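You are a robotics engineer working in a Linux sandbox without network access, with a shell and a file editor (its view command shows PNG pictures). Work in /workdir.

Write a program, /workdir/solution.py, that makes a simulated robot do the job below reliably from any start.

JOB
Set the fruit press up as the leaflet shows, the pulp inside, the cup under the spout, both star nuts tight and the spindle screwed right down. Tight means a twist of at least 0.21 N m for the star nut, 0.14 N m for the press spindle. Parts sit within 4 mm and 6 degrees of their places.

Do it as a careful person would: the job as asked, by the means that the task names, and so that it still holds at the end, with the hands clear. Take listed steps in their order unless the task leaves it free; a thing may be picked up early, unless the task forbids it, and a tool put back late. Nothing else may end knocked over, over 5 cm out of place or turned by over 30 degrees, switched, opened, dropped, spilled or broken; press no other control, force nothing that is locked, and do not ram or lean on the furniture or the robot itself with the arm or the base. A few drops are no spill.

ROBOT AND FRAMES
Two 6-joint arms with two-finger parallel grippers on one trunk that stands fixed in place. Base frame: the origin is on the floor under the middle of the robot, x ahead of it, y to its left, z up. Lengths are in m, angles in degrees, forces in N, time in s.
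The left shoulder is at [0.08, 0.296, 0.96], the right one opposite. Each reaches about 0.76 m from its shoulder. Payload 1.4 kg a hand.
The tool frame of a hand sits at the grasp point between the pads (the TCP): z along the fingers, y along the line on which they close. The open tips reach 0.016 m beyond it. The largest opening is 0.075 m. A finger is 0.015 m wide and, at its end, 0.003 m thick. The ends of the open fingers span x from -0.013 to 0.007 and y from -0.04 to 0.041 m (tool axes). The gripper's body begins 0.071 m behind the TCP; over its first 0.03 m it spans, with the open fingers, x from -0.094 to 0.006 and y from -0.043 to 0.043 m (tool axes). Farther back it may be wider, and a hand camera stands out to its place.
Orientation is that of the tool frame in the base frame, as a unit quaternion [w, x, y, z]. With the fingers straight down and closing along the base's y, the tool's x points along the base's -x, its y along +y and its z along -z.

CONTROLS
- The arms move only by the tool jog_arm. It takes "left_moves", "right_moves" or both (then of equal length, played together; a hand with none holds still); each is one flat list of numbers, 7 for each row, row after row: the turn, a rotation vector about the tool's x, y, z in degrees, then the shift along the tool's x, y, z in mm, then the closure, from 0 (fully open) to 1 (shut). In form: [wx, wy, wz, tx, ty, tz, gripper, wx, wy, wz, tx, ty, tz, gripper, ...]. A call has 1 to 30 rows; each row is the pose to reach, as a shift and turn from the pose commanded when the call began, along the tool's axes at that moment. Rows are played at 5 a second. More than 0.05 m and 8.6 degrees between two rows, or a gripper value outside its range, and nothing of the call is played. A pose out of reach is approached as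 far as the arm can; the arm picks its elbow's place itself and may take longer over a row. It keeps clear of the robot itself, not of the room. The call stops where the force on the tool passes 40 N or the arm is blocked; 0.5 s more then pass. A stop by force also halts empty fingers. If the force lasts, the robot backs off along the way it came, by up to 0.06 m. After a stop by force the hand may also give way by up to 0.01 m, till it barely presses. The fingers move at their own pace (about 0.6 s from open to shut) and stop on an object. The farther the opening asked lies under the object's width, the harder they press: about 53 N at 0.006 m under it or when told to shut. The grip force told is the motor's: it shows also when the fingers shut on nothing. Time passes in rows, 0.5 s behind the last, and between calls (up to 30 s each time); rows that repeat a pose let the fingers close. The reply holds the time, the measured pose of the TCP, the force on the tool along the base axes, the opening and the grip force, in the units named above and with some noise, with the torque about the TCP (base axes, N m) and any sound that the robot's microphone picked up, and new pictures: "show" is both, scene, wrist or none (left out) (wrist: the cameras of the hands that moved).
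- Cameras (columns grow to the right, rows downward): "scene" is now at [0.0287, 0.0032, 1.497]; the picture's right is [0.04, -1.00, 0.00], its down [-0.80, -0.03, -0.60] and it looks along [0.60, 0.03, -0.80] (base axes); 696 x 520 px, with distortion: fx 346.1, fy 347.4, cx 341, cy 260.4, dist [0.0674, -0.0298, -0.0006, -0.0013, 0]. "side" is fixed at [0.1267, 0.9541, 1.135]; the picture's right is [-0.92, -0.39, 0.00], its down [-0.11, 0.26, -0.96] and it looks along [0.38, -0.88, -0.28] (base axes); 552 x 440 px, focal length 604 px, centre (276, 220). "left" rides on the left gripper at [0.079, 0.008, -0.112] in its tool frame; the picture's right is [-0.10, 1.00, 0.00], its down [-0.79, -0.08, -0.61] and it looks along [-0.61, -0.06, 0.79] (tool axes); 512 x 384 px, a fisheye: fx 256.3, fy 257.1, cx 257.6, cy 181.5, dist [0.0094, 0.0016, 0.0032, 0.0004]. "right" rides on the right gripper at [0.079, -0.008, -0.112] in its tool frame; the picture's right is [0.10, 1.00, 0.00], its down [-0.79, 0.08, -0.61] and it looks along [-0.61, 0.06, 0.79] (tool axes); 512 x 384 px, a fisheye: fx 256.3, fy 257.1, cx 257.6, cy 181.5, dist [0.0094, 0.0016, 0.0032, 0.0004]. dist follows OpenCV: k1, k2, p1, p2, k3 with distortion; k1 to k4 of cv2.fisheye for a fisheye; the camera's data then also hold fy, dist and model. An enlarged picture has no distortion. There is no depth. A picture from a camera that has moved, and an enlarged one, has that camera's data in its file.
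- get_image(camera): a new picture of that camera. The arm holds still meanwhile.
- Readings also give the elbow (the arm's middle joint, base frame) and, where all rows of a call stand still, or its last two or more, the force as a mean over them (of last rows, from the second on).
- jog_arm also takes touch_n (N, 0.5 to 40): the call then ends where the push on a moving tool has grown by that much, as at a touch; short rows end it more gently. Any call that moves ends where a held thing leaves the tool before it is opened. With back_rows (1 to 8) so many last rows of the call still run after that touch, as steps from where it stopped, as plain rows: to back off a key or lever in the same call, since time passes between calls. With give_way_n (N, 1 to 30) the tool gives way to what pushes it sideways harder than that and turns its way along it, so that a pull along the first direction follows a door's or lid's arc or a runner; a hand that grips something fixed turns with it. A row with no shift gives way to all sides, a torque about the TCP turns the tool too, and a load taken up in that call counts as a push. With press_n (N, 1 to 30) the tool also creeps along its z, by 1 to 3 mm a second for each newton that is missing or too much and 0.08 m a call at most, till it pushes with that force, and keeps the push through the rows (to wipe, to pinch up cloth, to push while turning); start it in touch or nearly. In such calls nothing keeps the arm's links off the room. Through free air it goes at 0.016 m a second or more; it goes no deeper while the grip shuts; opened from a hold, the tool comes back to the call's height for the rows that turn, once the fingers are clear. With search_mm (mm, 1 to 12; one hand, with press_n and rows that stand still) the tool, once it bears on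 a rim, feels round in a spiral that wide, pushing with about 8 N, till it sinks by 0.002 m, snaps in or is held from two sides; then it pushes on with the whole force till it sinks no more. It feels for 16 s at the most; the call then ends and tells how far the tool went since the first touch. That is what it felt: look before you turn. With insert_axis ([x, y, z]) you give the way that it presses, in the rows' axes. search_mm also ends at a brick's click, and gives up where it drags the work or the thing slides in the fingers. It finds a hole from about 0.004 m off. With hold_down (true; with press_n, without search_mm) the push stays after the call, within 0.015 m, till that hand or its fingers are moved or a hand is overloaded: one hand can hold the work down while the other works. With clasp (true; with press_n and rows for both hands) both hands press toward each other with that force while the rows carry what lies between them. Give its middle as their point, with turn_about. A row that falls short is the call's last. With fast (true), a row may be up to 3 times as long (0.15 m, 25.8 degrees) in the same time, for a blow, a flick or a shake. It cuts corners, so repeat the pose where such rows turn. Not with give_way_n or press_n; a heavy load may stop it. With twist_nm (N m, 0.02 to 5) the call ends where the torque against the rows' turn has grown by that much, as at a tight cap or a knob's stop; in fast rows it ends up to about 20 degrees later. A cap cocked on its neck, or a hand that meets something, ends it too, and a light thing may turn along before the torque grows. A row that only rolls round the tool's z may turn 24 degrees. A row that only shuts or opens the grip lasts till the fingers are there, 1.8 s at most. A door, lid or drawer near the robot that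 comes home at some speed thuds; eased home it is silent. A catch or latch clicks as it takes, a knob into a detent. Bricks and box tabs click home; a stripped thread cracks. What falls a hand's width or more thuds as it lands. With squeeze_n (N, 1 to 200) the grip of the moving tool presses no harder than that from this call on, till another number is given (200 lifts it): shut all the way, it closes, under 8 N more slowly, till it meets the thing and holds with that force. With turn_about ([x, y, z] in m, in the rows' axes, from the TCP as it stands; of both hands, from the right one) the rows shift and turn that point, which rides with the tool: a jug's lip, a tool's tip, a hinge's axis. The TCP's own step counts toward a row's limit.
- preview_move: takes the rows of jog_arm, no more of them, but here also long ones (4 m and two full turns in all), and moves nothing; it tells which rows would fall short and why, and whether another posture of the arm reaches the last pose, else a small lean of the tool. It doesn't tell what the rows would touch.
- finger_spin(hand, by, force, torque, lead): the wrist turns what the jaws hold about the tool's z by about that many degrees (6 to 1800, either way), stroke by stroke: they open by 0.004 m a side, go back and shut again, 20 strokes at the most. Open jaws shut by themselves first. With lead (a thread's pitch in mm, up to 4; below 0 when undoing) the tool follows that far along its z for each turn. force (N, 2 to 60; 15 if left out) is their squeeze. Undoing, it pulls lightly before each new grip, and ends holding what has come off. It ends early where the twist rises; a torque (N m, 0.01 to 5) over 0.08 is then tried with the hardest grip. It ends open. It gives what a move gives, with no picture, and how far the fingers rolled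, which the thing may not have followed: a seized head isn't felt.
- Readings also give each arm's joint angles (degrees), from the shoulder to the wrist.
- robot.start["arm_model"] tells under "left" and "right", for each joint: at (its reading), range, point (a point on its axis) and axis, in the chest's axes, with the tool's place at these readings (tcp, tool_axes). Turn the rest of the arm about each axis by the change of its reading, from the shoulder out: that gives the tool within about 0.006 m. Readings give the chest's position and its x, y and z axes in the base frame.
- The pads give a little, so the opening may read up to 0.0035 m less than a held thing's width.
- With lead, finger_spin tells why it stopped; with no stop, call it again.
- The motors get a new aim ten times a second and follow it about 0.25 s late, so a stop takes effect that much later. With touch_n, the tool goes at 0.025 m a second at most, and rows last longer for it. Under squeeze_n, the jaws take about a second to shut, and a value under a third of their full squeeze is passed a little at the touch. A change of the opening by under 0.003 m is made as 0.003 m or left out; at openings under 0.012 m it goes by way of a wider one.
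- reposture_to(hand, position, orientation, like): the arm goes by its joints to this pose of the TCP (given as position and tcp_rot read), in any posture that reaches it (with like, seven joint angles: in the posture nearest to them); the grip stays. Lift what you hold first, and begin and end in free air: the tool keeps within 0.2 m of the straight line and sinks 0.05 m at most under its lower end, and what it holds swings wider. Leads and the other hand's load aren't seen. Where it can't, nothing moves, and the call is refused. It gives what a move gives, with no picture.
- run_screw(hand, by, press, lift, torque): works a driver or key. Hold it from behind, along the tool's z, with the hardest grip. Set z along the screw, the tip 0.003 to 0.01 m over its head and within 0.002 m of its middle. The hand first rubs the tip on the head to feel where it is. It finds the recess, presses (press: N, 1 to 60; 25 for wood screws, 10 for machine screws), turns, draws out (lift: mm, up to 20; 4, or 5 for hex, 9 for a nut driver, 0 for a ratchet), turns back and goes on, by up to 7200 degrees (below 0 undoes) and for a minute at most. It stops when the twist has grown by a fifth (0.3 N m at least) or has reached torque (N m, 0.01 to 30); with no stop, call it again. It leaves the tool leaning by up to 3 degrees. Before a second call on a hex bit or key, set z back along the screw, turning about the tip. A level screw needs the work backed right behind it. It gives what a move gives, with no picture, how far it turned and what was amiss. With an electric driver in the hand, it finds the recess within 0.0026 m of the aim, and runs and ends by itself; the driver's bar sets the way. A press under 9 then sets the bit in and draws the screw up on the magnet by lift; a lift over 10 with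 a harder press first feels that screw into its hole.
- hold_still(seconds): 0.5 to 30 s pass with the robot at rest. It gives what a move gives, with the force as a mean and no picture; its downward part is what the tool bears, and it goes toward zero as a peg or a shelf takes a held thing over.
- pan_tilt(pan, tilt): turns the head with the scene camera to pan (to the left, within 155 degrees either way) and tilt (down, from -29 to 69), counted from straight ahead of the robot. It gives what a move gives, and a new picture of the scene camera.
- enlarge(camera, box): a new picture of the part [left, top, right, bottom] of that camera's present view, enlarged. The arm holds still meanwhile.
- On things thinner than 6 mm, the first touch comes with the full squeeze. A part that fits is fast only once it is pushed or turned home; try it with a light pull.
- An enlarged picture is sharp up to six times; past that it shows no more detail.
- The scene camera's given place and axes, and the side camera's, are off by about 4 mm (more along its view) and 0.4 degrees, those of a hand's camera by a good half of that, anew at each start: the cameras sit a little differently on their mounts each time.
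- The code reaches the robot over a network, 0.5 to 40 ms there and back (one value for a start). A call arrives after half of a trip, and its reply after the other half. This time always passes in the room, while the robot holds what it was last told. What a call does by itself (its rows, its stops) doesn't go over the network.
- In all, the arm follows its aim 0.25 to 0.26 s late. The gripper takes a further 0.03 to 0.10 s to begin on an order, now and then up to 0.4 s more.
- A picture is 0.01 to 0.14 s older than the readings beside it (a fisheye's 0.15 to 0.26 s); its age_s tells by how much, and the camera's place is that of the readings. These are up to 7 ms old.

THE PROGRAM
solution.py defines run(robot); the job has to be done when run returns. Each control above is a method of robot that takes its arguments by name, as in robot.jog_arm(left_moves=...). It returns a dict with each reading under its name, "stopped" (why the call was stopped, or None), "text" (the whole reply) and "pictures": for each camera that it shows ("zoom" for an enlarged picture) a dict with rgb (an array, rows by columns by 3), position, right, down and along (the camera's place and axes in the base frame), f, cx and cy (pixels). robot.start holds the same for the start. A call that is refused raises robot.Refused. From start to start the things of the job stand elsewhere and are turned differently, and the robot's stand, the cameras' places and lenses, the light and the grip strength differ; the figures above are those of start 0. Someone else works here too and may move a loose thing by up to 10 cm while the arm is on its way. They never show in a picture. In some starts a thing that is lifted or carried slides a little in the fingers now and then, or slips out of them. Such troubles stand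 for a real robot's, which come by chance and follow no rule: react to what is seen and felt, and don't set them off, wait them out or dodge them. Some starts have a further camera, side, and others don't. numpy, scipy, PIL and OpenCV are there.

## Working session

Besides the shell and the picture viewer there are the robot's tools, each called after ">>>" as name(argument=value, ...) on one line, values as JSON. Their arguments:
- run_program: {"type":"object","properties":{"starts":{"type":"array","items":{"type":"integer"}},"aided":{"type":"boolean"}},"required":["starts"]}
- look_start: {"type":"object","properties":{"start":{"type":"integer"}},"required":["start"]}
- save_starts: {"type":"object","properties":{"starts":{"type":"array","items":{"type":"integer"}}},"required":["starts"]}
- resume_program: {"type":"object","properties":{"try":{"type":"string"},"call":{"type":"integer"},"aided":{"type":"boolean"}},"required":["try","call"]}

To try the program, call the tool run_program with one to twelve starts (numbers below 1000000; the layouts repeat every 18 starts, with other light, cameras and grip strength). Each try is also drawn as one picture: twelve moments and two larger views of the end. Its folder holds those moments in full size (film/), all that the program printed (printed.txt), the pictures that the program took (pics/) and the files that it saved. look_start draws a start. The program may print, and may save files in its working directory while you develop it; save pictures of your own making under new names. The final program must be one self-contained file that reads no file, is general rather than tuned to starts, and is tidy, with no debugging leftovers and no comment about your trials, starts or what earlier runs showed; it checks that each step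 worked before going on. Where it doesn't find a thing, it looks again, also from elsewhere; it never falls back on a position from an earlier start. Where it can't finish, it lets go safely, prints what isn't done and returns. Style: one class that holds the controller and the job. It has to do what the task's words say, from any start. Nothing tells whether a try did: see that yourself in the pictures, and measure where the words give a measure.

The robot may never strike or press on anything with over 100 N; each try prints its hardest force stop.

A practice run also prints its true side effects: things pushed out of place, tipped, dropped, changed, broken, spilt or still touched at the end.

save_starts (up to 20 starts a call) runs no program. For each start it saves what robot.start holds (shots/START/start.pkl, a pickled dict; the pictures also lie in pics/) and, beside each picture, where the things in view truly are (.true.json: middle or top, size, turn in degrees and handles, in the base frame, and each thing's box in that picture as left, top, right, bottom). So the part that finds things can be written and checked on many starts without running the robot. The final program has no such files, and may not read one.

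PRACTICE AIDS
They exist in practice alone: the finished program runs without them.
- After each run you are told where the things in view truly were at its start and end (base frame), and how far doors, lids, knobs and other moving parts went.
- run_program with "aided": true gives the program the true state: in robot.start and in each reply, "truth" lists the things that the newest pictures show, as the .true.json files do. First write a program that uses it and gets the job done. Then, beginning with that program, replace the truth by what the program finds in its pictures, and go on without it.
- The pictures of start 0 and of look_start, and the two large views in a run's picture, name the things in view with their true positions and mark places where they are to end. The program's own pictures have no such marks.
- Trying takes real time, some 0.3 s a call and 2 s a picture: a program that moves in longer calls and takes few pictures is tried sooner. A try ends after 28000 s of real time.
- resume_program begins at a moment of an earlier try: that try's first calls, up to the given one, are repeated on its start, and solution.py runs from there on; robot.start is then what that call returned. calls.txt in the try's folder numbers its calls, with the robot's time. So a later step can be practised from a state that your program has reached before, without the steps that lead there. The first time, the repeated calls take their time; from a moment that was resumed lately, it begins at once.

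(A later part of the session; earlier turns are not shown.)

```bash
cd /workdir && cat src/c_parts.py
```

```text
# ---------------------------------------------------------------- the parts (mm)

POST_Y, POST_SHOULDER, STUD_TOP = 86.4, 168.0, 197.0
RING_TOP, SLOT_RADIUS, WELL_FLOOR = 69.3, 50.7, 52.0
STAVE_WIDTH, STAVE_THICKNESS, STAVE_LENGTH = 24.0, 9.0, 90.0
RACK_POCKETS = [shift(x, y, 6) for y in (-26, 26) for x in (-72, -36, 0, 36, 72)]
RACK_TOP, BLOCK_TOP = 25.0, 48.0
SPINDLE_THREAD, SPINDLE_COLLAR, KNOB_BOTTOM, KNOB_TOP, KNOB_RADIUS = 41.7, 56.6, 68.5, 83.6, 26.2


def base_shape():
    foot = [(-74, -60), (-46, -104), (46, -104), (134, -34), (134, 34), (46, 104), (-46, 104), (-74, 60)]
    edges = [slab(foot, 0, 4.6, RED, 6, 6), circle(72, 64.7, SHADE)[3:-2], circle(68, 64.7, LIGHT, (1, 0))[3:-2],
             circle(72, 47.3, LIGHT, (0, 1))[3:-2], outline(decagon(42.4), RING_TOP, LIGHT, -1, 2),
             outline(decagon(59.6), RING_TOP, LIGHT, 1, 2), outline(oblong(71.3, 74.3, -16, 16), 12.9, LIGHT, 1, 1)]
    edges += [outline(np.array(oblong(46, 55.5, -12.4, 12.4)) @ spun(2, 18 + 36 * k)[:2, :2].T, RING_TOP, LIGHT, -1, 2)
              for k in range(10)]
    solids = [prism(foot, 0, 4.6), tube(72, 47.3, WELL_FLOOR), tube(72, 47.3, 64.7, 68), tube(59.6, 47.3, RING_TOP, 44),
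              prism(oblong(60, 90, -10, 10), 47.3, 63), tube(24, 0, 47.3)]
    barrels = []
    for s in (1, -1):
        at, rail = (0, s * POST_Y), oblong(84, 124, s * 29 - 2, s * 29 + 2)
        edges += [circle(7, POST_SHOULDER, ANY, at=at)[::2], circle(3.3, STUD_TOP, ANY, at=at)[::2], outline(rail, 12.9, LIGHT, 1, 1)]
        barrels += [(*at, 7, 120, 160, ANY), (*at, 4, 176, 192, ANY)]
        solids += [tube(7, 0, POST_SHOULDER, 0, at), tube(4, 0, STUD_TOP, 0, at), tube(11, 0, 20, 0, at), prism(rail, 0, 12.9)]
    rim = np.vstack([np.linspace(a, b, 5)[:-1] for a, b, _ in sides(foot, 3)])
    return shape(edges, barrels, solids, [(RED, around(64, 62), rim * [0.92, 0.92, 1])], [rim * [1.09, 1.09, 1]], 360, 220)


def stave_shape():
    """The ends are chamfered."""
    section = oblong(-STAVE_WIDTH / 2, STAVE_WIDTH / 2, -STAVE_THICKNESS / 2, STAVE_THICKNESS / 2)
    edges, walls = [], sides(section, 0)
    for (a, b, n), (_, _, m) in zip(walls, walls[1:] + walls[:1]):
        edges.append(line(b + 3 * UP, b + (STAVE_LENGTH - 3) * UP, -n - m, WOOD, (n, m), 5))
        ends, bevel, step = np.array([a, b]) - np.outer([-1.8, 1.8], unit(b - a)), unit(n - UP), norm(b - a) ** 0.5 / 4.5
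        edges += [line(*(ends + 1.5 * UP), UP - n, WOOD, (n, bevel), step), line(*(ends - 1.5 * n), UP - n, WOOD, (bevel, -UP), step)]
        edges += [line(*(ends + STAVE_LENGTH * UP - 1.5 * d), -n - UP, ANY, step=norm(b - a) / 7) for d in (n, UP)]
    return shape(edges, [], [prism(section, 0.6, STAVE_LENGTH - 0.6)], [(WOOD, points([0, -8, 8], [0], [45, 8, 26, 64, 82]))],
                 [points([-19, 19], [0], [15, 45, 75]), points([0], [0], [-8, 98])], 180, 92, 0.45)


def rack_shape(filled):
    """The rack with a stave in each of the pockets listed."""
    body, stave = oblong(-96.2, 96.2, -46, 46), SHAPES["stave"]["edges"][::2]
    edges, solids = [slab(body, 0, RACK_TOP, BROWN, 3, 5)], [prism(body, 0, RACK_TOP)]
    inside = [(BROWN, points([-90, 90], [0, -38, 38], [20]), points([-54, -18, 18, 54], [-40, 40], [20]))]
    for k in filled:
        x, y, z = RACK_POCKETS[k][:3, 3] / MM
        edges.append(stave[stave[:, 2] > 0.02] + np.r_[RACK_POCKETS[k][:3, 3], np.zeros(13)])
        solids.append(prism(oblong(x - 12, x + 12, y - 4.5, y + 4.5), z, z + STAVE_LENGTH - 0.6))
        inside.append((WOOD, points([x], [y], [55, 88])))
    return shape(edges, [], solids, inside, [points([-110, 110], [-30, 0, 30], [12]), points([-70, 0, 70], [-58, 58], [12])], 360, 150)


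def spindle_shape():
    middle, neck = (KNOB_BOTTOM + KNOB_TOP) / 2, SPINDLE_COLLAR + 5.2
    star = around(1, 0, n=48)[:, :2] * (KNOB_RADIUS - 3.6 * np.cos(np.arange(48) * math.pi / 6) ** 2)[:, None]
    knob = [edge_rows([(a + b) / 2], unit(b - a), unit(-n - cap), DARK, (n, cap))
            for z, cap in ((KNOB_BOTTOM + 1.3, -UP), (KNOB_TOP - 1.3, UP)) for a, b, n in sides(star, z)]
    knob += [edge_rows([(a + b) / 2], unit(b - a), -n, ANY) for a, b, n in sides(star * 0.948, KNOB_TOP)[::2]]
    return shape([*knob, circle(3.2, 0.3, ANY, cap=-1)[::2], circle(10, SPINDLE_COLLAR, ANY, cap=-1), circle(10, neck, ANY)],
                 [(0, 0, 5.15, 4, SPINDLE_THREAD, ANY), (0, 0, 9.6, neck + 1, KNOB_BOTTOM, DARK)],
                 [tube(5, 0.5, SPINDLE_COLLAR), tube(9.3, SPINDLE_COLLAR, KNOB_BOTTOM), tube(24.6, KNOB_BOTTOM + 1, KNOB_TOP - 1)],
                 [(DARK, points([0], [0], [middle]), around(19, KNOB_BOTTOM + 3), around(19, KNOB_TOP - 3))],
                 [points([0], [-34, 34], [middle]), points([0], [-26, 26], [KNOB_BOTTOM - 14, KNOB_TOP + 12])], 0, 88, 0.6, (0, 15, 30))


def beam_shape():
    bar = oblong(-102, 102, -15, 15)
    edges = [slab(bar, 0, 16, RED, 5), circle(12, 24, WOOD), circle(6.1, 24, WOOD, (1, 0))]
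    edges += [circle(4.4, 16, LIGHT, (1, 0), (s * POST_Y, 0)) for s in (1, -1)]
    return shape(edges, [], [prism(bar, 0, 16), tube(12, 0, 24)],
                 [(RED, points([-30, 30, -60, 60, -96, 96], [-10, 10], [14])), (WOOD, around(9, 24, n=4))],
                 [points([-80, -30, 30, 80], [-26, 26], [8]), points([-113, 113], [-8, 8], [8])], 180, 106)


def block_shape():
    body = oblong(-28, 28, -28, 28)
    return shape([slab(body, 0, BLOCK_TOP, BROWN), circle(6.4, BLOCK_TOP, LIGHT, (1, 0))], [], [prism(body, 0, BLOCK_TOP)],
                 [(BROWN, points([-22, 22], [-22, 22], [BLOCK_TOP - 3, 4]), around(14, BLOCK_TOP, n=4))], [around(48, 26)], 90, 68)


SHAPES = {
    "base": base_shape(), "stave": stave_shape(), "spindle": spindle_shape(), "beam": beam_shape(), "block": block_shape(),
    "strainer": shape([circle(40.9, 18, ANY), circle(37.8, 18, ANY), circle(41.4, 0, ANY, cap=-1), circle(32, 4, ANY)], [],
                      [tube(41.5, 0, 18, 37.5), tube(41.5, 0, 4)],
                      [(GREY, around(12, 4, n=6), around(26, 5), around(37, 12))], [around(53, 9)], 0, 46),
    "parcel": shape([circle(26.5, 53, ANY, cap=1), circle(25.5, 0, ANY, cap=-1)], [(0, 0, 29.3, 14, 44, ANY)], [tube(29.5, 0, 54)],
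                    [(WOOD, points([0], [0], [54, 42]), around(23, 52), around(23, 4))], [around(50, 27)], 0, 62, 3.0),
    "hoop": shape([circle(62.5, 16, ANY), circle(47, 16, ANY), circle(62.5, 0, GREY, cap=-1), circle(47, 12.5, ANY)], [],
                  [tube(62.5, 0, 16, 58.5), tube(62.5, 12.5, 16, 47)],
                  [(GREY, around(52, 16, n=18), around(59, 16, n=18))], [around(25, 8), around(74, 8)], 0, 66),
    "plate": shape([circle(44.5, 13, WOOD, cap=1), circle(44.5, 0, WOOD, cap=-1), circle(12.8, 34, ANY), circle(8.7, 34, ANY),
                    circle(12.8, 13, DARK, cap=-1)], [(0, 0, 12.8, 15, 32, DARK)], [tube(44.5, 0, 13), tube(12.8, 0, 34)],
                   [(WOOD, around(39, 12, n=16)), (DARK, around(6, 30, n=6))], [around(55, 6)], 0, 48),
    "cup": shape([circle(26, 38.6, ANY, cap=1), circle(23, 38.9, ANY), circle(25.7, 0.5, ANY, cap=-1), circle(23, 3, ANY)],
                 [(0, 0, 26, 4, 35, ANY)], [tube(26, 0, 39.4, 23), tube(26, 0, 3)],
                 [(GREY, points([0], [0], [40]), around(9, 40, n=6), around(18, 40))], [around(44, 20)], 0, 48),
    "nut": shape([circle(14.4, 15.4, ANY), circle(14.4, 15.4, DARK, cap=1), circle(12.3, 15.4, ANY), circle(14.3, 5.4, DARK, cap=-1),
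                  circle(9.7, 0, DARK, cap=-1)], [(0, 0, 14.4, 6.5, 14.5, DARK)], [tube(14.4, 5.4, 15.4), tube(9.7, 0, 15.4)],
                 [(DARK, points([0], [0], [10]), around(11.5, 10, n=12))], [around(24, 9), around(31, 9)], 0, 23, 0.35),
}
SHAPES["rack"] = rack_shape([])

# The least score, of 2 at best, at which a search believes in a thing; small dark or grey things have lookalikes.
BELIEF = {"cup": 1.55, "nut": 1.5, "stave": 1.35}
# A soft thing's edges are met more easily, so a fit has to meet more of them.
SOFTNESS = {"parcel": 0.27}


def kind_of(name):
    return name.rstrip("0123456789")


def on_side(height, length):
    return shift(z=height) @ spun(0, 90) @ shift(z=-length / 2)


# How things lie on the table: as they are laid out, and as they may after a fall. The spindle rests on its tip and its knob.
SPINDLE_SLOPE = math.degrees(math.atan2(KNOB_RADIUS - 4.9, KNOB_BOTTOM - 1.5))
RESTS = {"spindle": [spun(1, SPINDLE_SLOPE - 90) @ shift(KNOB_RADIUS, 0, -KNOB_BOTTOM - 1)],
         "stave": [np.eye(4), on_side(STAVE_THICKNESS / 2, STAVE_LENGTH)],
         "parcel": [np.eye(4), on_side(29.3, 54)], "cup": [np.eye(4), on_side(26, 39.4)]}
END_OVER_END = shift(z=STAVE_LENGTH) @ spun(0, 180)


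# ---------------------------------------------------------------- how the parts are held and where they go

PAD = np.array([-2.0, 0.0, 10.0])


def grips(point, yaws, tilts, width, opening, cost=0.0, roll=0.0, wobble=(0.8, 2.5, 0.8)):
    """Ways to hold a thing with the pads' ends at a point of it.

    Each has the tool's frame in the thing's, the jaws' widths, and by how many degrees the thing may turn about the tool's axes.
    """
    return [{"pose": shift(*point) @ spun(0, roll) @ hand_frame((0, 0, 0), yaw, tilt) @ shift(*-PAD), "width": width,
             "opening": opening, "cost": cost + min(1.0, (tilt / 100) ** 2), "wobble": wobble} for yaw in yaws for tilt in tilts]


def wall_grips(radius, z, width, opening, cost=0.0, flare=0.0):
    return [g for s in (1, -1) for g in grips((0, s * radius, z), [0], TILTS, width, opening, cost, -s * flare, (2.5, 2.5, 0.8))]


def stave_grips(z, yaw, width, opening, cost=0.0):
    return grips((0, 0, z), [yaw], TILTS, width, opening, cost, wobble=(0.6, 1.2, 0.8) if yaw else (0.35, 1.2, 0.35))


TILTS = range(-24, 73, 6)
GRIPS = {
    "strainer": wall_grips(38.3, 16.5, 7.5, 18, flare=10),
    "parcel": grips((0, 0, 34), [0], TILTS, 59, 75),
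    "stave": stave_grips(72, 0, 9, 20) + stave_grips(79, 0, 9, 17, 0.3) + stave_grips(76, 90, 24, 30, 0.4) + stave_grips(86, 90, 24, 30, 0.8),
    "hoop": wall_grips(54.7, 13, 15.5, 32),
    "plate": grips((0, 0, 24), [0], TILTS, 25.5, 40),
    "beam": (grips((0, 0, 10.5), [0], TILTS, 30, 46) + [g for x in (25, -25) for g in grips((x, 0, 10.5), [0], TILTS, 30, 46, 0.3)]
             + grips((0, 0, 26), [60, 90, 120], TILTS, 24, 38, 1.5)),
    "nut": grips((0, 0, 12.5), [0], [*TILTS, *range(-60, -24, 6)], 29, 45),
    "spindle": (grips((0, 0, 75), [0], [*range(-24, 127, 6), *range(-120, -24, 12)], 53, 68)
                + [dict(g, pose=g["pose"] @ spun(2, a), cost=2.0) for g in grips((-18.5, 0, 76), [0], [90], 15, 28) for a in (90, -90)]
                + [g for z in (22, 42) for g in grips((0, 0, z), [0], [*range(54, 163, 12), *range(-162, -53, 12)], 10, 24, 0.5)]),
    "cup": grips((0, 0, 28), [0], TILTS, 52, 66) + wall_grips(24.5, 33, 3, 15, 0.5),
}
FALLEN_GRIPS = {"stave": grips((0, -4.5, 74), [90], range(42, 109, 6), 24, 38) + grips((0, 4.5, 74), [90], range(-72, -41, 6), 24, 38),
                "parcel": grips((0, 0, 34), [0], range(-72, 109, 6), 59, 75),
                "cup": grips((0, 0, 26), [0], range(-72, 109, 6), 52, 66)}
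SQUEEZE = {"parcel": 6, "cup": 15, "strainer": 25}
WEIGHT = {"beam": 1.5, "parcel": 1.2, "spindle": 0.8, "hoop": 0.8}


def seat(pose, entry, play, approaches, drops=(0,), slide=0.0):
    """A part's place on the base.

    entry is the height over it where the part meets its guide, and play the room that it has there. It comes by one
    of the approaches, each a list of shifts from its place, and may be let go at one of the heights drops. With slide
    it goes down so far out along x, and is then pushed in.
    """
    return {"pose": pose, "entry": entry, "play": play, "approaches": approaches, "drops": drops, "slide": slide}


def from_above(height):
    return [[(0, 0, height)]]


SLOT_FLOOR, PULP_FLOOR, BUSH_TOP = WELL_FLOOR, WELL_FLOOR + 3, POST_SHOULDER + 24
SLOTS = [seat(spun(2, 36 * k - 72) @ shift(0, SLOT_RADIUS, SLOT_FLOOR), RING_TOP - SLOT_FLOOR, 0.6, [[(0, 28, 36), (0, 0, 27)], [(0, 0, 100)]], (0, 6, 11))
         for k in range(10)]
STUDS = [seat(shift(0, s * POST_Y, STUD_TOP - 6), 6, 0.7, from_above(25)) for s in (1, -1)]
SEATS = {
    "strainer": seat(shift(z=WELL_FLOOR), RING_TOP - WELL_FLOOR, 0.6, from_above(35), (10, 12.5)),
    "parcel": seat(shift(z=PULP_FLOOR), 15, 1.2, from_above(35)),
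    "hoop": seat(shift(z=SLOT_FLOOR + STAVE_LENGTH - 12.5), 12.5, 0.7, from_above(30), (0, 4, 7)),
    "plate": seat(shift(z=PULP_FLOOR + 54), SLOT_FLOOR + STAVE_LENGTH + 3.5 - PULP_FLOOR - 54, 0.7, from_above(54), (0, 6)),
    "beam": seat(shift(z=POST_SHOULDER) @ spun(2, 90), STUD_TOP - POST_SHOULDER, 0.5, from_above(44), (0, 8)),
    "spindle": seat(shift(z=BUSH_TOP - SPINDLE_THREAD), SPINDLE_THREAD, 0.7, from_above(62), (0, 10)),
    "cup": seat(shift(100.5, 0, 4.6), 8.3, 1.0, [[(42, 0, 30)]], slide=27),
}
# The height at which a screwed part is right down, its pitch, and the twist that it is given (N m).
THREADS = {"nut": (POST_SHOULDER + 16, 1.25, 0.35), "spindle": (BUSH_TOP - SPINDLE_COLLAR, 2.0, 0.29)}
```

```bash
cd /workdir && cat src/j_screw.py src/k_job.py src/h_plan.py
```

```text
    # ------------------------------------------------------------ screwing

    def sweep(self, name):
        """The hand and grip that can turn a seated thing farthest, and the turns at which their stroke begins and ends."""
        yaws, best = np.arange(360, 0, -7.5), (-np.inf,)
        turnings = np.array([spun(2, a) for a in yaws])
        top = self.place[name]
        stops = np.array([top, raised(top, THREADS[kind_of(name)][0] - self.seated[name][2, 3] / MM), raised(top, 22)])
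        for h, grip in itertools.product(HANDS, GRIPS[kind_of(name)][4:15]):
            tools, openings = stops[None] @ turnings[:, None] @ grip["pose"], np.full(len(yaws), grip["opening"])
            free = np.tile(self.efforts(h, tools[:, :2], openings, [name]) < 1.3, 2)
            entries = np.tile(self.efforts(h, tools[:, 2:], openings, [name]), 2)
            for first in np.flatnonzero(free[:len(yaws)]):
                n = min(np.argmin(free[first:]), 25)
                entry = np.argmin(entries[first:first + n])
                if n > 4 and entries[first + entry] < 2:
                    best = max(best, (n - 12 * grip["cost"], h, grip, yaws[first] - 7.5 * np.array([0, entry, n - 1])), key=lambda b: b[0])
        if len(best) == 1:
            raise RuntimeError(f"the {name} cannot be reached for turning")
        return best[1:]

    def twist(self, h, name):
        """The torque about a thing's axis with which the motors turn it clockwise, their friction included."""
        lever = self.tool(h)[:3, 3] - self.place[name][:3, 3]
        return self.last[h + "_ft_torque"][2] + np.cross(lever, self.last[h + "_force"])[2]

    def sink(self, name, z):
        """Notes the height of a screwed part."""
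        self.seated[name] = frame((*self.seated[name][:2, 3], max(z, THREADS[kind_of(name)][0]) * MM))
        self.put_base(self.place["base"])

    def sight_screw(self, h, name):
        """Measures the press anew and gives the height of the screwed part, if it is seen."""
        self.loosen_base()
        pic = self.picture(h, self.bounds(name, margin=0.05))
        if not self.sight_base(pic):
            raise RuntimeError("the press is not where it was")
        fit = self.measure(pic, name, self.place[name], doubt((0.3, 0.3, 2), 0.5))
        return (fit["frame"][2, 3] - self.table) / MM if fit["share"] > 0.4 else None

    def screw(self, name):
        """Runs a nut or the spindle down, stroke by stroke with a light grip, and then tightens it."""
        end, pitch, torque = THREADS[kind_of(name)]
        h, grip, (first, entry, last) = self.sweep(name)
        lead = pitch * (first - last) / 360

        def height():
            return self.seated[name][2, 3] / MM

        def tool_at(yaw):
            return self.place[name] @ spun(2, yaw) @ grip["pose"]

        def swing(to, lead=0.0, rest=3, **options):
            start = entry + wrap(heading((inv(self.place[name]) @ self.tool(h))[:3, 1]) - 90 - entry)
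            steps = np.linspace(0, 1, int(abs(to - start) / (12.1 if options.get("fast") else 7.6)) + 2)[1:]
            tools = [raised(tool_at(start + (to - start) * t), -lead * t) for t in steps]
            return self.play(h, self.joints_at(h, tools), rest, **options)

        def grasp(squeeze):
            if not self.grasp(h, grip, squeeze):
                self.lose(name, "is not between the fingers")

        def tighten():
            swing(first, fast=True)
            swing(first - 12)
            friction, yaw, twists = max(0.12, self.twist(h, name)), first - 12, [0.0]
            grasp(60)
            while yaw > max(last, first - (50 if max(twists) > 0.12 else 26)) and np.mean(twists[-2:]) < torque:
                yaw -= float(np.clip((torque - twists[-1]) / 0.12, 1, 3))
                self.play(h, [self.joints_at(h, tool_at(yaw))], 2, free=False)
                twists.append(self.twist(h, name) - friction)
            swing(yaw + 4, rest=1, free=False)
            self.set_opening(h, grip["opening"])
            return np.mean(twists[-2:]) >= torque or np.mean(twists[-4:]) >= 0.8 * torque

        self.opening[h] = grip["opening"]
        self.go(h, self.joints_at(h, raised(tool_at(entry), 22)))
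        self.sight_screw(h, name)
        self.glide(h, tool_at(entry), 6, rest=0)
        for stroke in range(math.ceil(2 * (height() - end + 3) / lead)):
            swing(first, fast=True)
            if stroke % 4 == 3:
                self.sink(name, (height() + (self.sight_screw(h, name) or height())) / 2)
            self.settle(h, tool_at(first) @ shift(*PAD), spread((3, 3, 1.8), 3), shift(*PAD), 2)
            grasp(18)
            manner = {"twist_nm": 0.1} if height() - lead < end + 1.5 else {"fast": True}
            free = swing(last, lead, 1, free=False, press=1.0, **manner)
            self.set_opening(h, grip["opening"])
            self.sink(name, height() - lead * free)
            if not free and tighten():
                break
        else:
            raise RuntimeError(f"the {name} does not get tight")
        swing(entry, fast=True)
        self.glide(h, raised(tool_at(entry), 22), 7)
        if (self.sight_screw(h, name) or end) > end + 3:
            raise RuntimeError(f"the {name} is stuck before it is right down")
        self.sink(name, end)

    # ------------------------------------------------------------ the job

    def draw_back(self):
        """Takes the hands out of whatever they are in, and parks them."""
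        for h in HANDS:
            if not self.parked(h):
                if not self.carried(h) and self.opening[h] == 0:
                    self.set_opening(h, min(self.gap(h) + 14, FULL_OPENING))
                self.withdraw(h, 40)
                self.park(h)

    def persist(self, attempt, *args):
        """Repeats an attempt until it tells that it is done; after a mishap the hands draw back and the press is measured anew."""
        troubled = False
        for _ in range(TRIES):
            try:
                if troubled:
                    self.draw_back()
                    self.find_base()
                troubled = False
                if attempt(*args):
                    return
            except RuntimeError as trouble:
                print(f"Trying again: {trouble}.")
                troubled = True
        raise RuntimeError("too many attempts have failed")

    def sits_on(self, name, target):
        return name in self.seated and np.allclose(self.seated[name][:2, 3], target["pose"][:2, 3])

    def advance(self, name, target):
        """Takes a thing one move nearer to the target, and screws it down if it has a thread. Tells whether that is done."""
        if not self.held and not self.sits_on(name, target):
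            if self.whole(name) not in self.place:
                self.find(self.whole(name))
            if self.is_at(name, target):
                self.note_seated(name, target)
            else:
                self.take(name, *self.choose(name, target))
        if self.held:
            self.put_down()
        if self.sits_on(name, target) and kind_of(name) in THREADS:
            self.screw(name)
        return self.sits_on(name, target)

    def prepare(self):
        if not self.racked:
            self.survey()
        for h in HANDS:
            self.calibrate(h)
        if "rack" not in self.place:
            self.find("rack")
        return True

    def fit_staves(self):
        for slot in self.slot_order():
            plan = self.easiest("stave", self.takes(*self.racked), slot)
            self.persist(self.advance, plan["name"] if plan else next(iter(self.racked)), slot)

    def fit_spindle(self):
        """The spindle's heading needs a closer look than the head's before a grip is chosen."""
        self.forget("spindle")
        self.persist(self.advance, "spindle", SEATS["spindle"])

    def steps(self):
        def fitting(name, target=None):
            return functools.partial(self.persist, self.advance, name, target or SEATS[name])

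        return [("finding the parts", functools.partial(self.persist, self.prepare)), ("the strainer", fitting("strainer")),
                ("the pulp", fitting("parcel")), ("the staves", self.fit_staves), ("the hoop", fitting("hoop")),
                ("the pressing plate", fitting("plate")), ("the cross beam", fitting("beam")),
                ("the first star nut", fitting("nut0", STUDS[0])), ("the second star nut", fitting("nut1", STUDS[1])),
                ("the spindle", self.fit_spindle), ("the cup", fitting("cup"))]

    def let_go(self):
        """Sets down what is held and takes the hands away."""
        self.draw_back()
        if self.held:
            self.held["stops"] = []
            self.put_down()
            self.draw_back()

    def run(self):
        steps = self.steps()
        try:
            while steps:
                steps[0][1]()
                steps.pop(0)
        except Exception as trouble:
            print(f"Stopped: {trouble}. Not done: {', '.join(name for name, _ in steps)}.")
        else:
            print("The press is set up.")
        try:
            self.let_go()
        except Exception as trouble:
            print(f"The hands are not clear: {trouble}.")


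def run(robot):
    FruitPress(robot).run()

    # ------------------------------------------------------------ choosing grips

    def fallen(self, name):
        return kind_of(name) in FALLEN_GRIPS and name in self.place and lean(self.place[name]) > 45

    def turnings(self, name):
        """The turns that make no difference to a thing."""
        ends = [np.eye(4), END_OVER_END] if kind_of(name) == "stave" and self.fallen(name) else [np.eye(4)]
        return np.array([end @ spun(2, a) for end in ends for a in np.arange(0, 360, self.shape_of(name)["period"] or 15)])

    def efforts(self, h, tools, openings, skip=(), grace=0.0):
        """How awkward each way is, from near limits and near things; infinite where it cannot be gone.

        tools holds the tool's frames as [way, stop], and openings the jaws' opening on each way; grace eases the margins.
        """
        Q = self.joints_at(h, tools)
        room = self.room_in_joints(h, Q).min(1) - 2 + grace
        clear = np.where(room > 0, NO_GAP, 0)
        for stop, opening in itertools.product(range(Q.shape[1]), set(openings)):
            ways = np.flatnonzero((clear > 0) & (openings == opening))
            if len(ways):
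                clear[ways] = np.minimum(clear[ways], self.clearance(h, Q[ways, stop], opening, skip, fine=True) + 2 * grace * MM)
        return np.where(clear > 0, 3 / (room.clip(0) + 0.5) + 3 / (clear.clip(0) / MM + 0.5), np.inf)

    def holds(self, h, name, options, stops, skip=(), grace=0.0):
        """For each grip the least effort of holding the thing at all the frames stops, and the turn that gives it."""
        turnings, poses = self.turnings(name), np.array([g["pose"] for g in options])
        tools = np.array(stops)[None, None] @ turnings[None, :, None] @ poses[:, None, None]
        openings = np.repeat([g["opening"] for g in options], len(turnings))
        effort = self.efforts(h, tools.reshape(-1, len(stops), 4, 4), openings, skip, grace).reshape(len(options), -1)
        return effort.min(1), turnings[effort.argmin(1)]

    def ways_to_take(self, h, name):
        """The grips with which the hand can take the thing from where it is."""
        T, options = self.place[name], (FALLEN_GRIPS if self.fallen(name) else GRIPS)[kind_of(name)]
        effort, turn = self.holds(h, name, options, [T, raised(T, HOVER / 2), raised(T, HOVER)])
        return [{"name": name, "hand": h, "grip": g, "take": t, "effort": e + g["cost"] + self.staleness(name, h, g)}
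                for g, e, t in zip(options, effort, turn) if e < np.inf]

    def staleness(self, name, h, grip):
        """What speaks against a grip because the thing has been taken much like that before."""
        return sum(0.6 * max(0.0, 1 - norm(rotvec(inv(grip["pose"]) @ pose)) / 0.5) for *before, pose in self.tried if before == [name, h])

    def ways_to_put(self, h, name, target, options, grace=0.0):
        """For each grip the easiest way to put the thing in its place, or None."""
        best = [None] * len(options)
        for approach, drop in itertools.product(target["approaches"], target["drops"]) if options else ():
            corners = np.array([*approach, *{(x, 0, drop): x for x in (target["slide"], 0)}], float)
            stops = [self.beside(target, p) for p in (*corners[::-1], *(corners[1:] + corners[:-1]) / 2)]
            effort, turn = self.holds(h, name, options, stops, [name], grace)
            for i, e in enumerate(effort + 0.06 * drop):
                if e < (best[i]["effort"] if best[i] else np.inf):
                    best[i] = {"effort": e, "put": turn[i], "approach": approach, "drop": drop}
        return best

    def way_to_put_held(self, target):
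        grip = {"pose": inv(self.held["grip"]), "opening": self.held["opening"]}
        return self.ways_to_put(self.held["hand"], self.held["name"], target, [grip], 1.5)[0]

    def target_frame(self, target):
        return target["pose"] if target.get("loose") else self.place["base"] @ target["pose"]

    def beside(self, target, offset):
        """The target's frame shifted by so many millimetres: along its own axes on the press, along the room's on the table."""
        return shift(*offset) @ target["pose"] if target.get("loose") else self.target_frame(target) @ shift(*offset)

    def takes(self, *names):
        """For each hand the easiest way to take one of these like things with each grip."""
        ways = {h: sorted((way for name in names for way in self.ways_to_take(h, name)), key=lambda way: -way["effort"]) for h in HANDS}
        return {h: list({id(way["grip"]): way for way in ways[h]}.values()) for h in HANDS}

    def easiest(self, name, takes, target):
        """The easiest of the takes whose grip also puts the thing in its place, with the way to do so; or None."""
        plans = [{**take, **put, "effort": take["effort"] + put["effort"]} for h, ways in takes.items()
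                 for take, put in zip(ways, self.ways_to_put(h, name, target, [way["grip"] for way in ways])) if put]
        return min(plans, key=lambda plan: plan["effort"], default=None)

    def free_slots(self):
        return [slot for slot in SLOTS if not any(np.allclose(slot["pose"], T) for T in self.seated.values())]

    def spots(self, name):
        """Places where a thing can be set down for a while: free slots for a stave, and the free table away from its edges."""
        yield from self.free_slots() if kind_of(name) == "stave" else ()
        rim, body = cv2.convexHull(self.ground[:, :2].astype(np.float32)), self.bounds(name, self.rests(name)[0])
        room = 0.04 + np.linalg.norm((body - body.mean(0))[:, :2], axis=1).max()
        for x, y, yaw in self.random.uniform((0.26, -0.48, 0), (0.56, 0.48, 360), (1500, 3)):
            T = flat(x, y, self.table, yaw) @ frame(-body.mean(0) * [1, 1, 0])
            if cv2.pointPolygonTest(rim, (x, y), True) > room and all(
                    distance(self.shape_of(n)["solids"], apply(inv(B) @ T, body)).min() > 0.025 for n, B in self.place.items() if n != name):
                yield dict(seat(T @ self.rests(name)[0], 0, 2.5, from_above(HOVER)), loose=True)

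    def choose(self, name, target):
        """The plan for a thing's next move and where that ends: at the target, or at a spot where it is gripped anew."""
        here, takes = self.place[name], self.takes(name)
        plan = self.easiest(name, takes, target)
        best = (plan["effort"] if plan else np.inf, plan, target)
        for count, spot in enumerate(itertools.islice(self.spots(name), 100)):
            if best[0] < EASY + count / 5:
                break
            first = spot is not target and self.easiest(name, takes, spot)
            if first:
                self.place[name] = self.target_frame(spot)
                then = self.easiest(name, self.takes(name), target)
                self.place[name] = here
                best = min(best, ((first["effort"] + then["effort"]) * 0.7 + 2 if then else np.inf, first, spot), key=lambda b: b[0])
        if best[0] == np.inf:
            raise RuntimeError(f"no grip takes the {name} to its place")
        return best[1:]

    def slot_order(self):
        """The free slots in an order that leaves room for the fingers: worked out backward, the easiest one last."""
        slots, order, takes = self.free_slots(), [], self.takes(*self.racked)
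        for h in HANDS:
            efforts = {id(way["grip"]): way["effort"] for way in takes[h]}
            takes[h] = [{"grip": g, "effort": min(3.0, efforts.get(id(g), 3.0))} for g in GRIPS["stave"]]
        self.place.update({f"stave{100 + k}": self.target_frame(slot) for k, slot in enumerate(slots)})

        def effort(k):
            return (self.easiest(f"stave{100 + k}", takes, slots[k]) or {"effort": np.inf})["effort"]

        while len(order) < len(slots):
            order.append(min(set(range(len(slots))) - set(order), key=effort))
            del self.place[f"stave{100 + order[-1]}"]
        return [slots[k] for k in order[::-1]]
```

```bash
cd /workdir && cat src/g_see.py
```

```text
    # ------------------------------------------------------------ seeing

    def picture(self, camera, P=None):
        """A new picture of the camera, enlarged on the points P if there are any."""
        lens = self.lens[camera]
        if camera in HANDS:
            self.come_to_rest(camera)
        if P is None:
            return self.locate_camera(camera, dict(self.robot.get_image(camera=camera)["pictures"][camera]))
        now = dict(lens, q=self.q.get(camera), lash_side=self.lash_side.get(camera))
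        U, size = pixels(dict(lens, frame=self.camera_at(now, self.cal)), P), np.array(lens["rgb"].shape[1::-1])
        low, high = U.min(0).clip(0, size), U.max(0).clip(0, size)
        box = np.clip(max((high - low) / (1, 1 if camera in HANDS else 0.75)) + 16, 100, 300) * np.array([1, 0.75])
        corner = np.clip((low + high - box) / 2, 0, size - box)
        reply = self.robot.enlarge(camera=camera, box=[int(v) for v in (*corner, *(corner + box))])
        return self.locate_camera(camera, dict(reply["pictures"]["zoom"]))

    def bounds(self, name, T=None, margin=0.0):
        """Points that span a thing, with a margin."""
        P = self.shape_of(name)["edges"][:, :3]
        return apply(self.place[name] if T is None else T, P + margin * unit(P - P.mean(0)))

    def blockers(self, pic, *names):
        """What may hide the things named in a picture."""
        out = [(self.shape_of(n)["solids"], T, -0.5 * MM) for n, T in self.place.items() if n not in names and n != "leaflet"]
        if pic["camera"] == "scene":
            out.append(([PLATFORM], np.eye(4), -4 * MM))
        else:
            h = pic["camera"]
            out.append((hand_solids(self.gap(h)), self.tool(h), -1.5 * MM))
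            if self.carried(h) and self.held["name"] not in names:
                out.append((self.shape_of(self.held["name"])["solids"], self.tool(h) @ self.held["grip"], -2 * MM))
        return out

    def viewpoints(self, h, point, reach=(0.26, 0.36), skip=()):
        """Clear postures from which the hand's camera has the point in view, at a distance within reach."""
        n, yaw = 400, heading(point - self.shoulder[h])
        frames = []
        for turn, tilt, roll, angle, d in self.random.uniform((-110, -10, -20, 14, reach[0]), (110, 45, 20, 24, reach[1]), (n, 5)):
            sight = self.camera_place[h] + d * spun(1, -angle)[:3, 2]
            frames.append(hand_frame(point, yaw + turn, tilt) @ spun(0, roll) @ frame(-sight))
        Q, frames = self.joints_at(h, frames), np.array(frames)
        good = np.flatnonzero(self.room_in_joints(h, Q) > 8)
        good = good[self.clearance(h, Q[good], FULL_OPENING, carried=self.carried(h)) >= 0.029] if len(good) else good
        blockers = [(self.shape_of(name)["solids"], T, -5 * MM) for name, T in self.place.items() if name not in skip]
        return Q[[i for i in good if not skip or unblocked(point[None], apply(frames[i], self.camera_place[h]), blockers)[0]]]

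    def calibrate(self, h):
        """Looks at the base from postures that differ as much as they can."""
        if h in self.calibrated:
            return
        self.park(HANDS[h == "left"])
        middle = apply(self.place["base"], [0.02, 0, 0.05])
        Q = self.viewpoints(h, middle)
        weights = np.array([3, 1.5, 1, 1.5, 1.5, 0.6])
        visited, seen = [], 0
        for _ in range(10):
            if seen == 6 or not len(Q):
                break
            apart = [np.linalg.norm((Q - q) * weights, axis=1) for q in visited]
            visited.append(Q[np.argmax(np.min(apart, 0)) if visited else np.argmin(np.abs(Q - Q.mean(0)).sum(1))])
            self.go(h, visited[-1], 5)
            before = {name: inv(self.place["base"]) @ T for name, T in self.place.items()}
            seen += self.sight_base(self.picture(h, middle + around(0.125, 0)), 0.6)
            self.place = {name: self.place["base"] @ T for name, T in before.items()}
        if seen < 3:
            raise RuntimeError(f"the {h} hand's camera does not find the base")
        self.calibrated.add(h)

    def rests(self, name):
        """The ways in which a thing may lie on the table."""
        return RESTS.get(kind_of(name), [np.eye(4)])[:None if name in self.traces else 1]

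    def whole(self, name):
        """The thing with which this one is measured."""
        return "rack" if name in self.racked else name

    def parts_of(self, name):
        """A thing with those others that are measured as one with it."""
        return (name, *{"rack": self.racked, "base": [n for n in ("hoop", "beam") if n in self.seated]}.get(name, ()))

    def model_of(self, name):
        if name == "rack":
            return rack_shape(self.racked.values())
        return joined(self.shape_of(name), [(self.shape_of(n), self.seated[n]) for n in self.parts_of(name)[1:]])

    def overlaps(self, name, T):
        """Tells whether the thing at T would lie within another one."""
        for other, B in self.place.items():
            if other not in self.parts_of(name):
                for a, b, between in ((name, other, inv(B) @ T), (other, name, inv(T) @ B)):
                    P = np.vstack([np.zeros((0, 3))] + [P for _, P in self.shape_of(a)["inside"]])
                    if np.any(distance(self.shape_of(b)["solids"], apply(between, P)) < -3 * MM):
                        return True
        return False

    def search(self, pics, names, lenience=0.0, where=slice(None)):
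        """Searches the free table in the pictures for the things named and notes their places; the best fits come first."""
        ground, found = self.ground[where] * [1, 1, 0] + self.table * UP, []
        for pic, name in itertools.product(pics, {kind_of(n): n for n in names}.values()):
            others = [(self.shape_of(n)["solids"], T, 0.0) for n, T in self.place.items()] + [([PLATFORM], np.eye(4), 0.0)]
            found += [(score, kind_of(name), T) for score, T in
                      find_thing(pic, self.model_of(name), self.rests(name), ground, others, self.blockers(pic), self.random)]
        for score, kind, T in sorted(found, key=lambda f: -f[0]):
            name = next((n for n in names if kind_of(n) == kind and n not in self.place), None)
            if name and score >= BELIEF.get(kind, 1.15) - lenience and not self.overlaps(name, T):
                self.put(name, T)
        return all(name in self.place for name in names)

    def measure(self, pic, name, prior, covariance):
        return measured(pic, self.model_of(name), prior, covariance, self.blockers(pic, *self.parts_of(name)), self.random)

    def sight(self, pic, name, T, least=0.5):
        """Looks for a thing at T, then farther around, and notes where it is. Tells whether it was seen.

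        Away from the press it can only have shifted and turned on the table.
        """
        on_press = norm((T - self.place["base"])[:2, 3]) < 0.12
        for mm, up, tilt, more in ((1.5, 2.5, 1.5, 0.0), (3, 7, 4, 0.15), (7, 10, 9, 0.25)):
            fit = self.measure(pic, name, T, doubt((mm, mm, up), (tilt, tilt, mm)) if on_press else doubt((2 * mm, 2 * mm, 1.5), (0.4, 0.4, mm)))
            if fit["share"] > least + max(more, SOFTNESS.get(name, 0)) and (not more or fit["merit"] > 0.6):
                self.put(name, fit["frame"])
                return True
        return False

    def put(self, name, T):
        """Notes a thing's place, with what it holds."""
        if name == "base":
            self.put_base(T)
        self.place[name] = T
        if name == "rack":
            self.place.update({stave: T @ RACK_POCKETS[k] for stave, k in self.racked.items()})

    def forget(self, name):
        for part in self.parts_of(name):
            self.place.pop(part, None)
        self.racked.pop(name, None)
        self.seated.pop(name, None)

    def trace(self, name, T):
        """Notes a place at which to look first if the thing goes missing."""
        self.traces[name] = [T, *[B for B in self.traces.get(name, []) if norm((T - B)[:3, 3]) > 0.004][:2]]

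    def overview(self, pan, tilt):
        reply = self.note(self.robot.pan_tilt(pan=pan, tilt=tilt))
        self.lens["scene"] = dict(reply["pictures"]["scene"], given=camera_frame(reply["pictures"]["scene"]))
        return self.locate_camera("scene", self.lens["scene"])

    def tiles(self):
        """Enlarged pictures from the head of the table around the base."""
        middle = self.place["base"][:3, 3]
        return [self.picture("scene", middle + points(xs, [y - 0.2, y + 0.2], [0]))
                for xs in ((-0.25, 0.06), (-0.02, 0.36)) for y in (0.3, 0, -0.32)]

    def find_base(self):
        """Measures the press from the head, searching for it if it is not where it was. Gives the head's picture."""
        for view in HEAD_VIEWS:
            pic, place = self.overview(*view), dict(self.place)
            self.loosen_base(1.0, 0.5)
            seen = "base" in place and self.sight_base(self.picture("scene", self.bounds("base")), 0.5)
            if not seen:
                self.ground = table_top(pic, self.table) if "base" not in place else self.ground
                self.place = {name: T for name, T in place.items() if name not in ("base", *self.seated)}
                self.loosen_base(8.0, 4.0)
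                seen = self.search([pic], ["base"]) and self.sight_base(self.picture("scene", self.bounds("base")), 0.5)
            if seen:
                pic["frame"] = self.camera_at(pic, self.cal)
                return pic
            self.place = place
        raise RuntimeError("the press base is not to be seen")

    def survey(self):
        """Parks the arms and finds the things from the head."""
        for h in HANDS:
            self.play(h, self.joint_path(h, [self.joints(h), np.r_[self.joints(h)[0], PARK[h][1:]], PARK[h]]))
        pic = self.find_base()
        self.racked = {f"stave{k}": k for k in range(len(RACK_POCKETS))}
        pics = self.tiles()
        self.search([pic], ["rack", "beam"])
        self.search(pics, [n for n in LOOSE if n not in self.place and kind_of(n) not in ("nut", "spindle")])
        self.shapes["leaflet"] = leaflet_shape(pic, self.place["base"], self.blockers(pic))
        self.place["leaflet"] = flat(0, 0, self.table)
        self.search(pics, ["spindle"])
        self.search(pics, ["nut0", "nut1"])
        for name in [n for n in LOOSE if n not in self.place]:
            any(self.search([self.picture("scene", point + around(0.08, 0))], [name], 0.0, self.near(point, 0.04))
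                for point in self.likely_spots(pics, name))

    def near(self, point, within):
        return np.linalg.norm((self.ground - point)[:, :2], axis=1) < within

    def inspect(self, name, point, within):
        """Looks with a hand's camera for a thing near a point: at its traces there, and on the table."""
        for h in sorted(HANDS, key=lambda h: norm(point - self.shoulder[h])):
            Q = self.viewpoints(h, point + 0.02 * UP, (0.2, 0.3), [name])
            if len(Q):
                steepness = unit([apply(T, self.camera_place[h]) - point for T in self.tools_at(h, Q)])[:, 2]
                self.go(h, Q[np.argmax(steepness + 0.1 * self.random.random(len(Q)))], 5)
                pic = self.picture(h, point + np.vstack([around(within + 0.03, 0), around(within + 0.03, 0.04)]))
                return (any(self.sight(pic, name, T) for T in self.traces.get(name, []) if norm(T[:3, 3] - point) < within)
                        or self.search([pic], [name], 0.15, self.near(point, within)))
        return False

    def likely_spots(self, pics, name):
        """The points on the table, best first, where something in the pictures resembles the thing."""
        where = np.ones(len(self.ground), bool)
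        for _ in range(3):
            if not self.search(pics, [name], 0.3, where):
                return
            point = np.r_[self.bounds(name).mean(0)[:2], self.table]
            where &= ~self.near(point, 0.03)
            self.forget(name)
            yield point

    def find(self, name):
        """Looks for a thing from the head, then with the hands: where it seems to be, where it was, and where the head cannot see."""
        self.park(*HANDS)
        pic, traces, base = self.find_base(), self.traces.get(name, []), self.place["base"][:3, 3]
        if any(self.sight(self.picture("scene", self.bounds(name, T, 0.02)), name, T, 0.6) for T in traces):
            return
        unseen = [(0.22, y, self.table) for y in (0, 0.15, -0.15, 0.3, -0.3)] + [base + p for p in around(0.17, 0, n=6)]
        spots = itertools.chain(((point, 0.06) for point in self.likely_spots([*self.tiles(), pic], name)),
                                ((np.array(point), 0.11) for point in [T[:3, 3] for T in traces] * 2 + unseen))
        if not any(self.inspect(name, point, within) for point, within in spots):
            raise RuntimeError(f"the {name} is not to be found")
```

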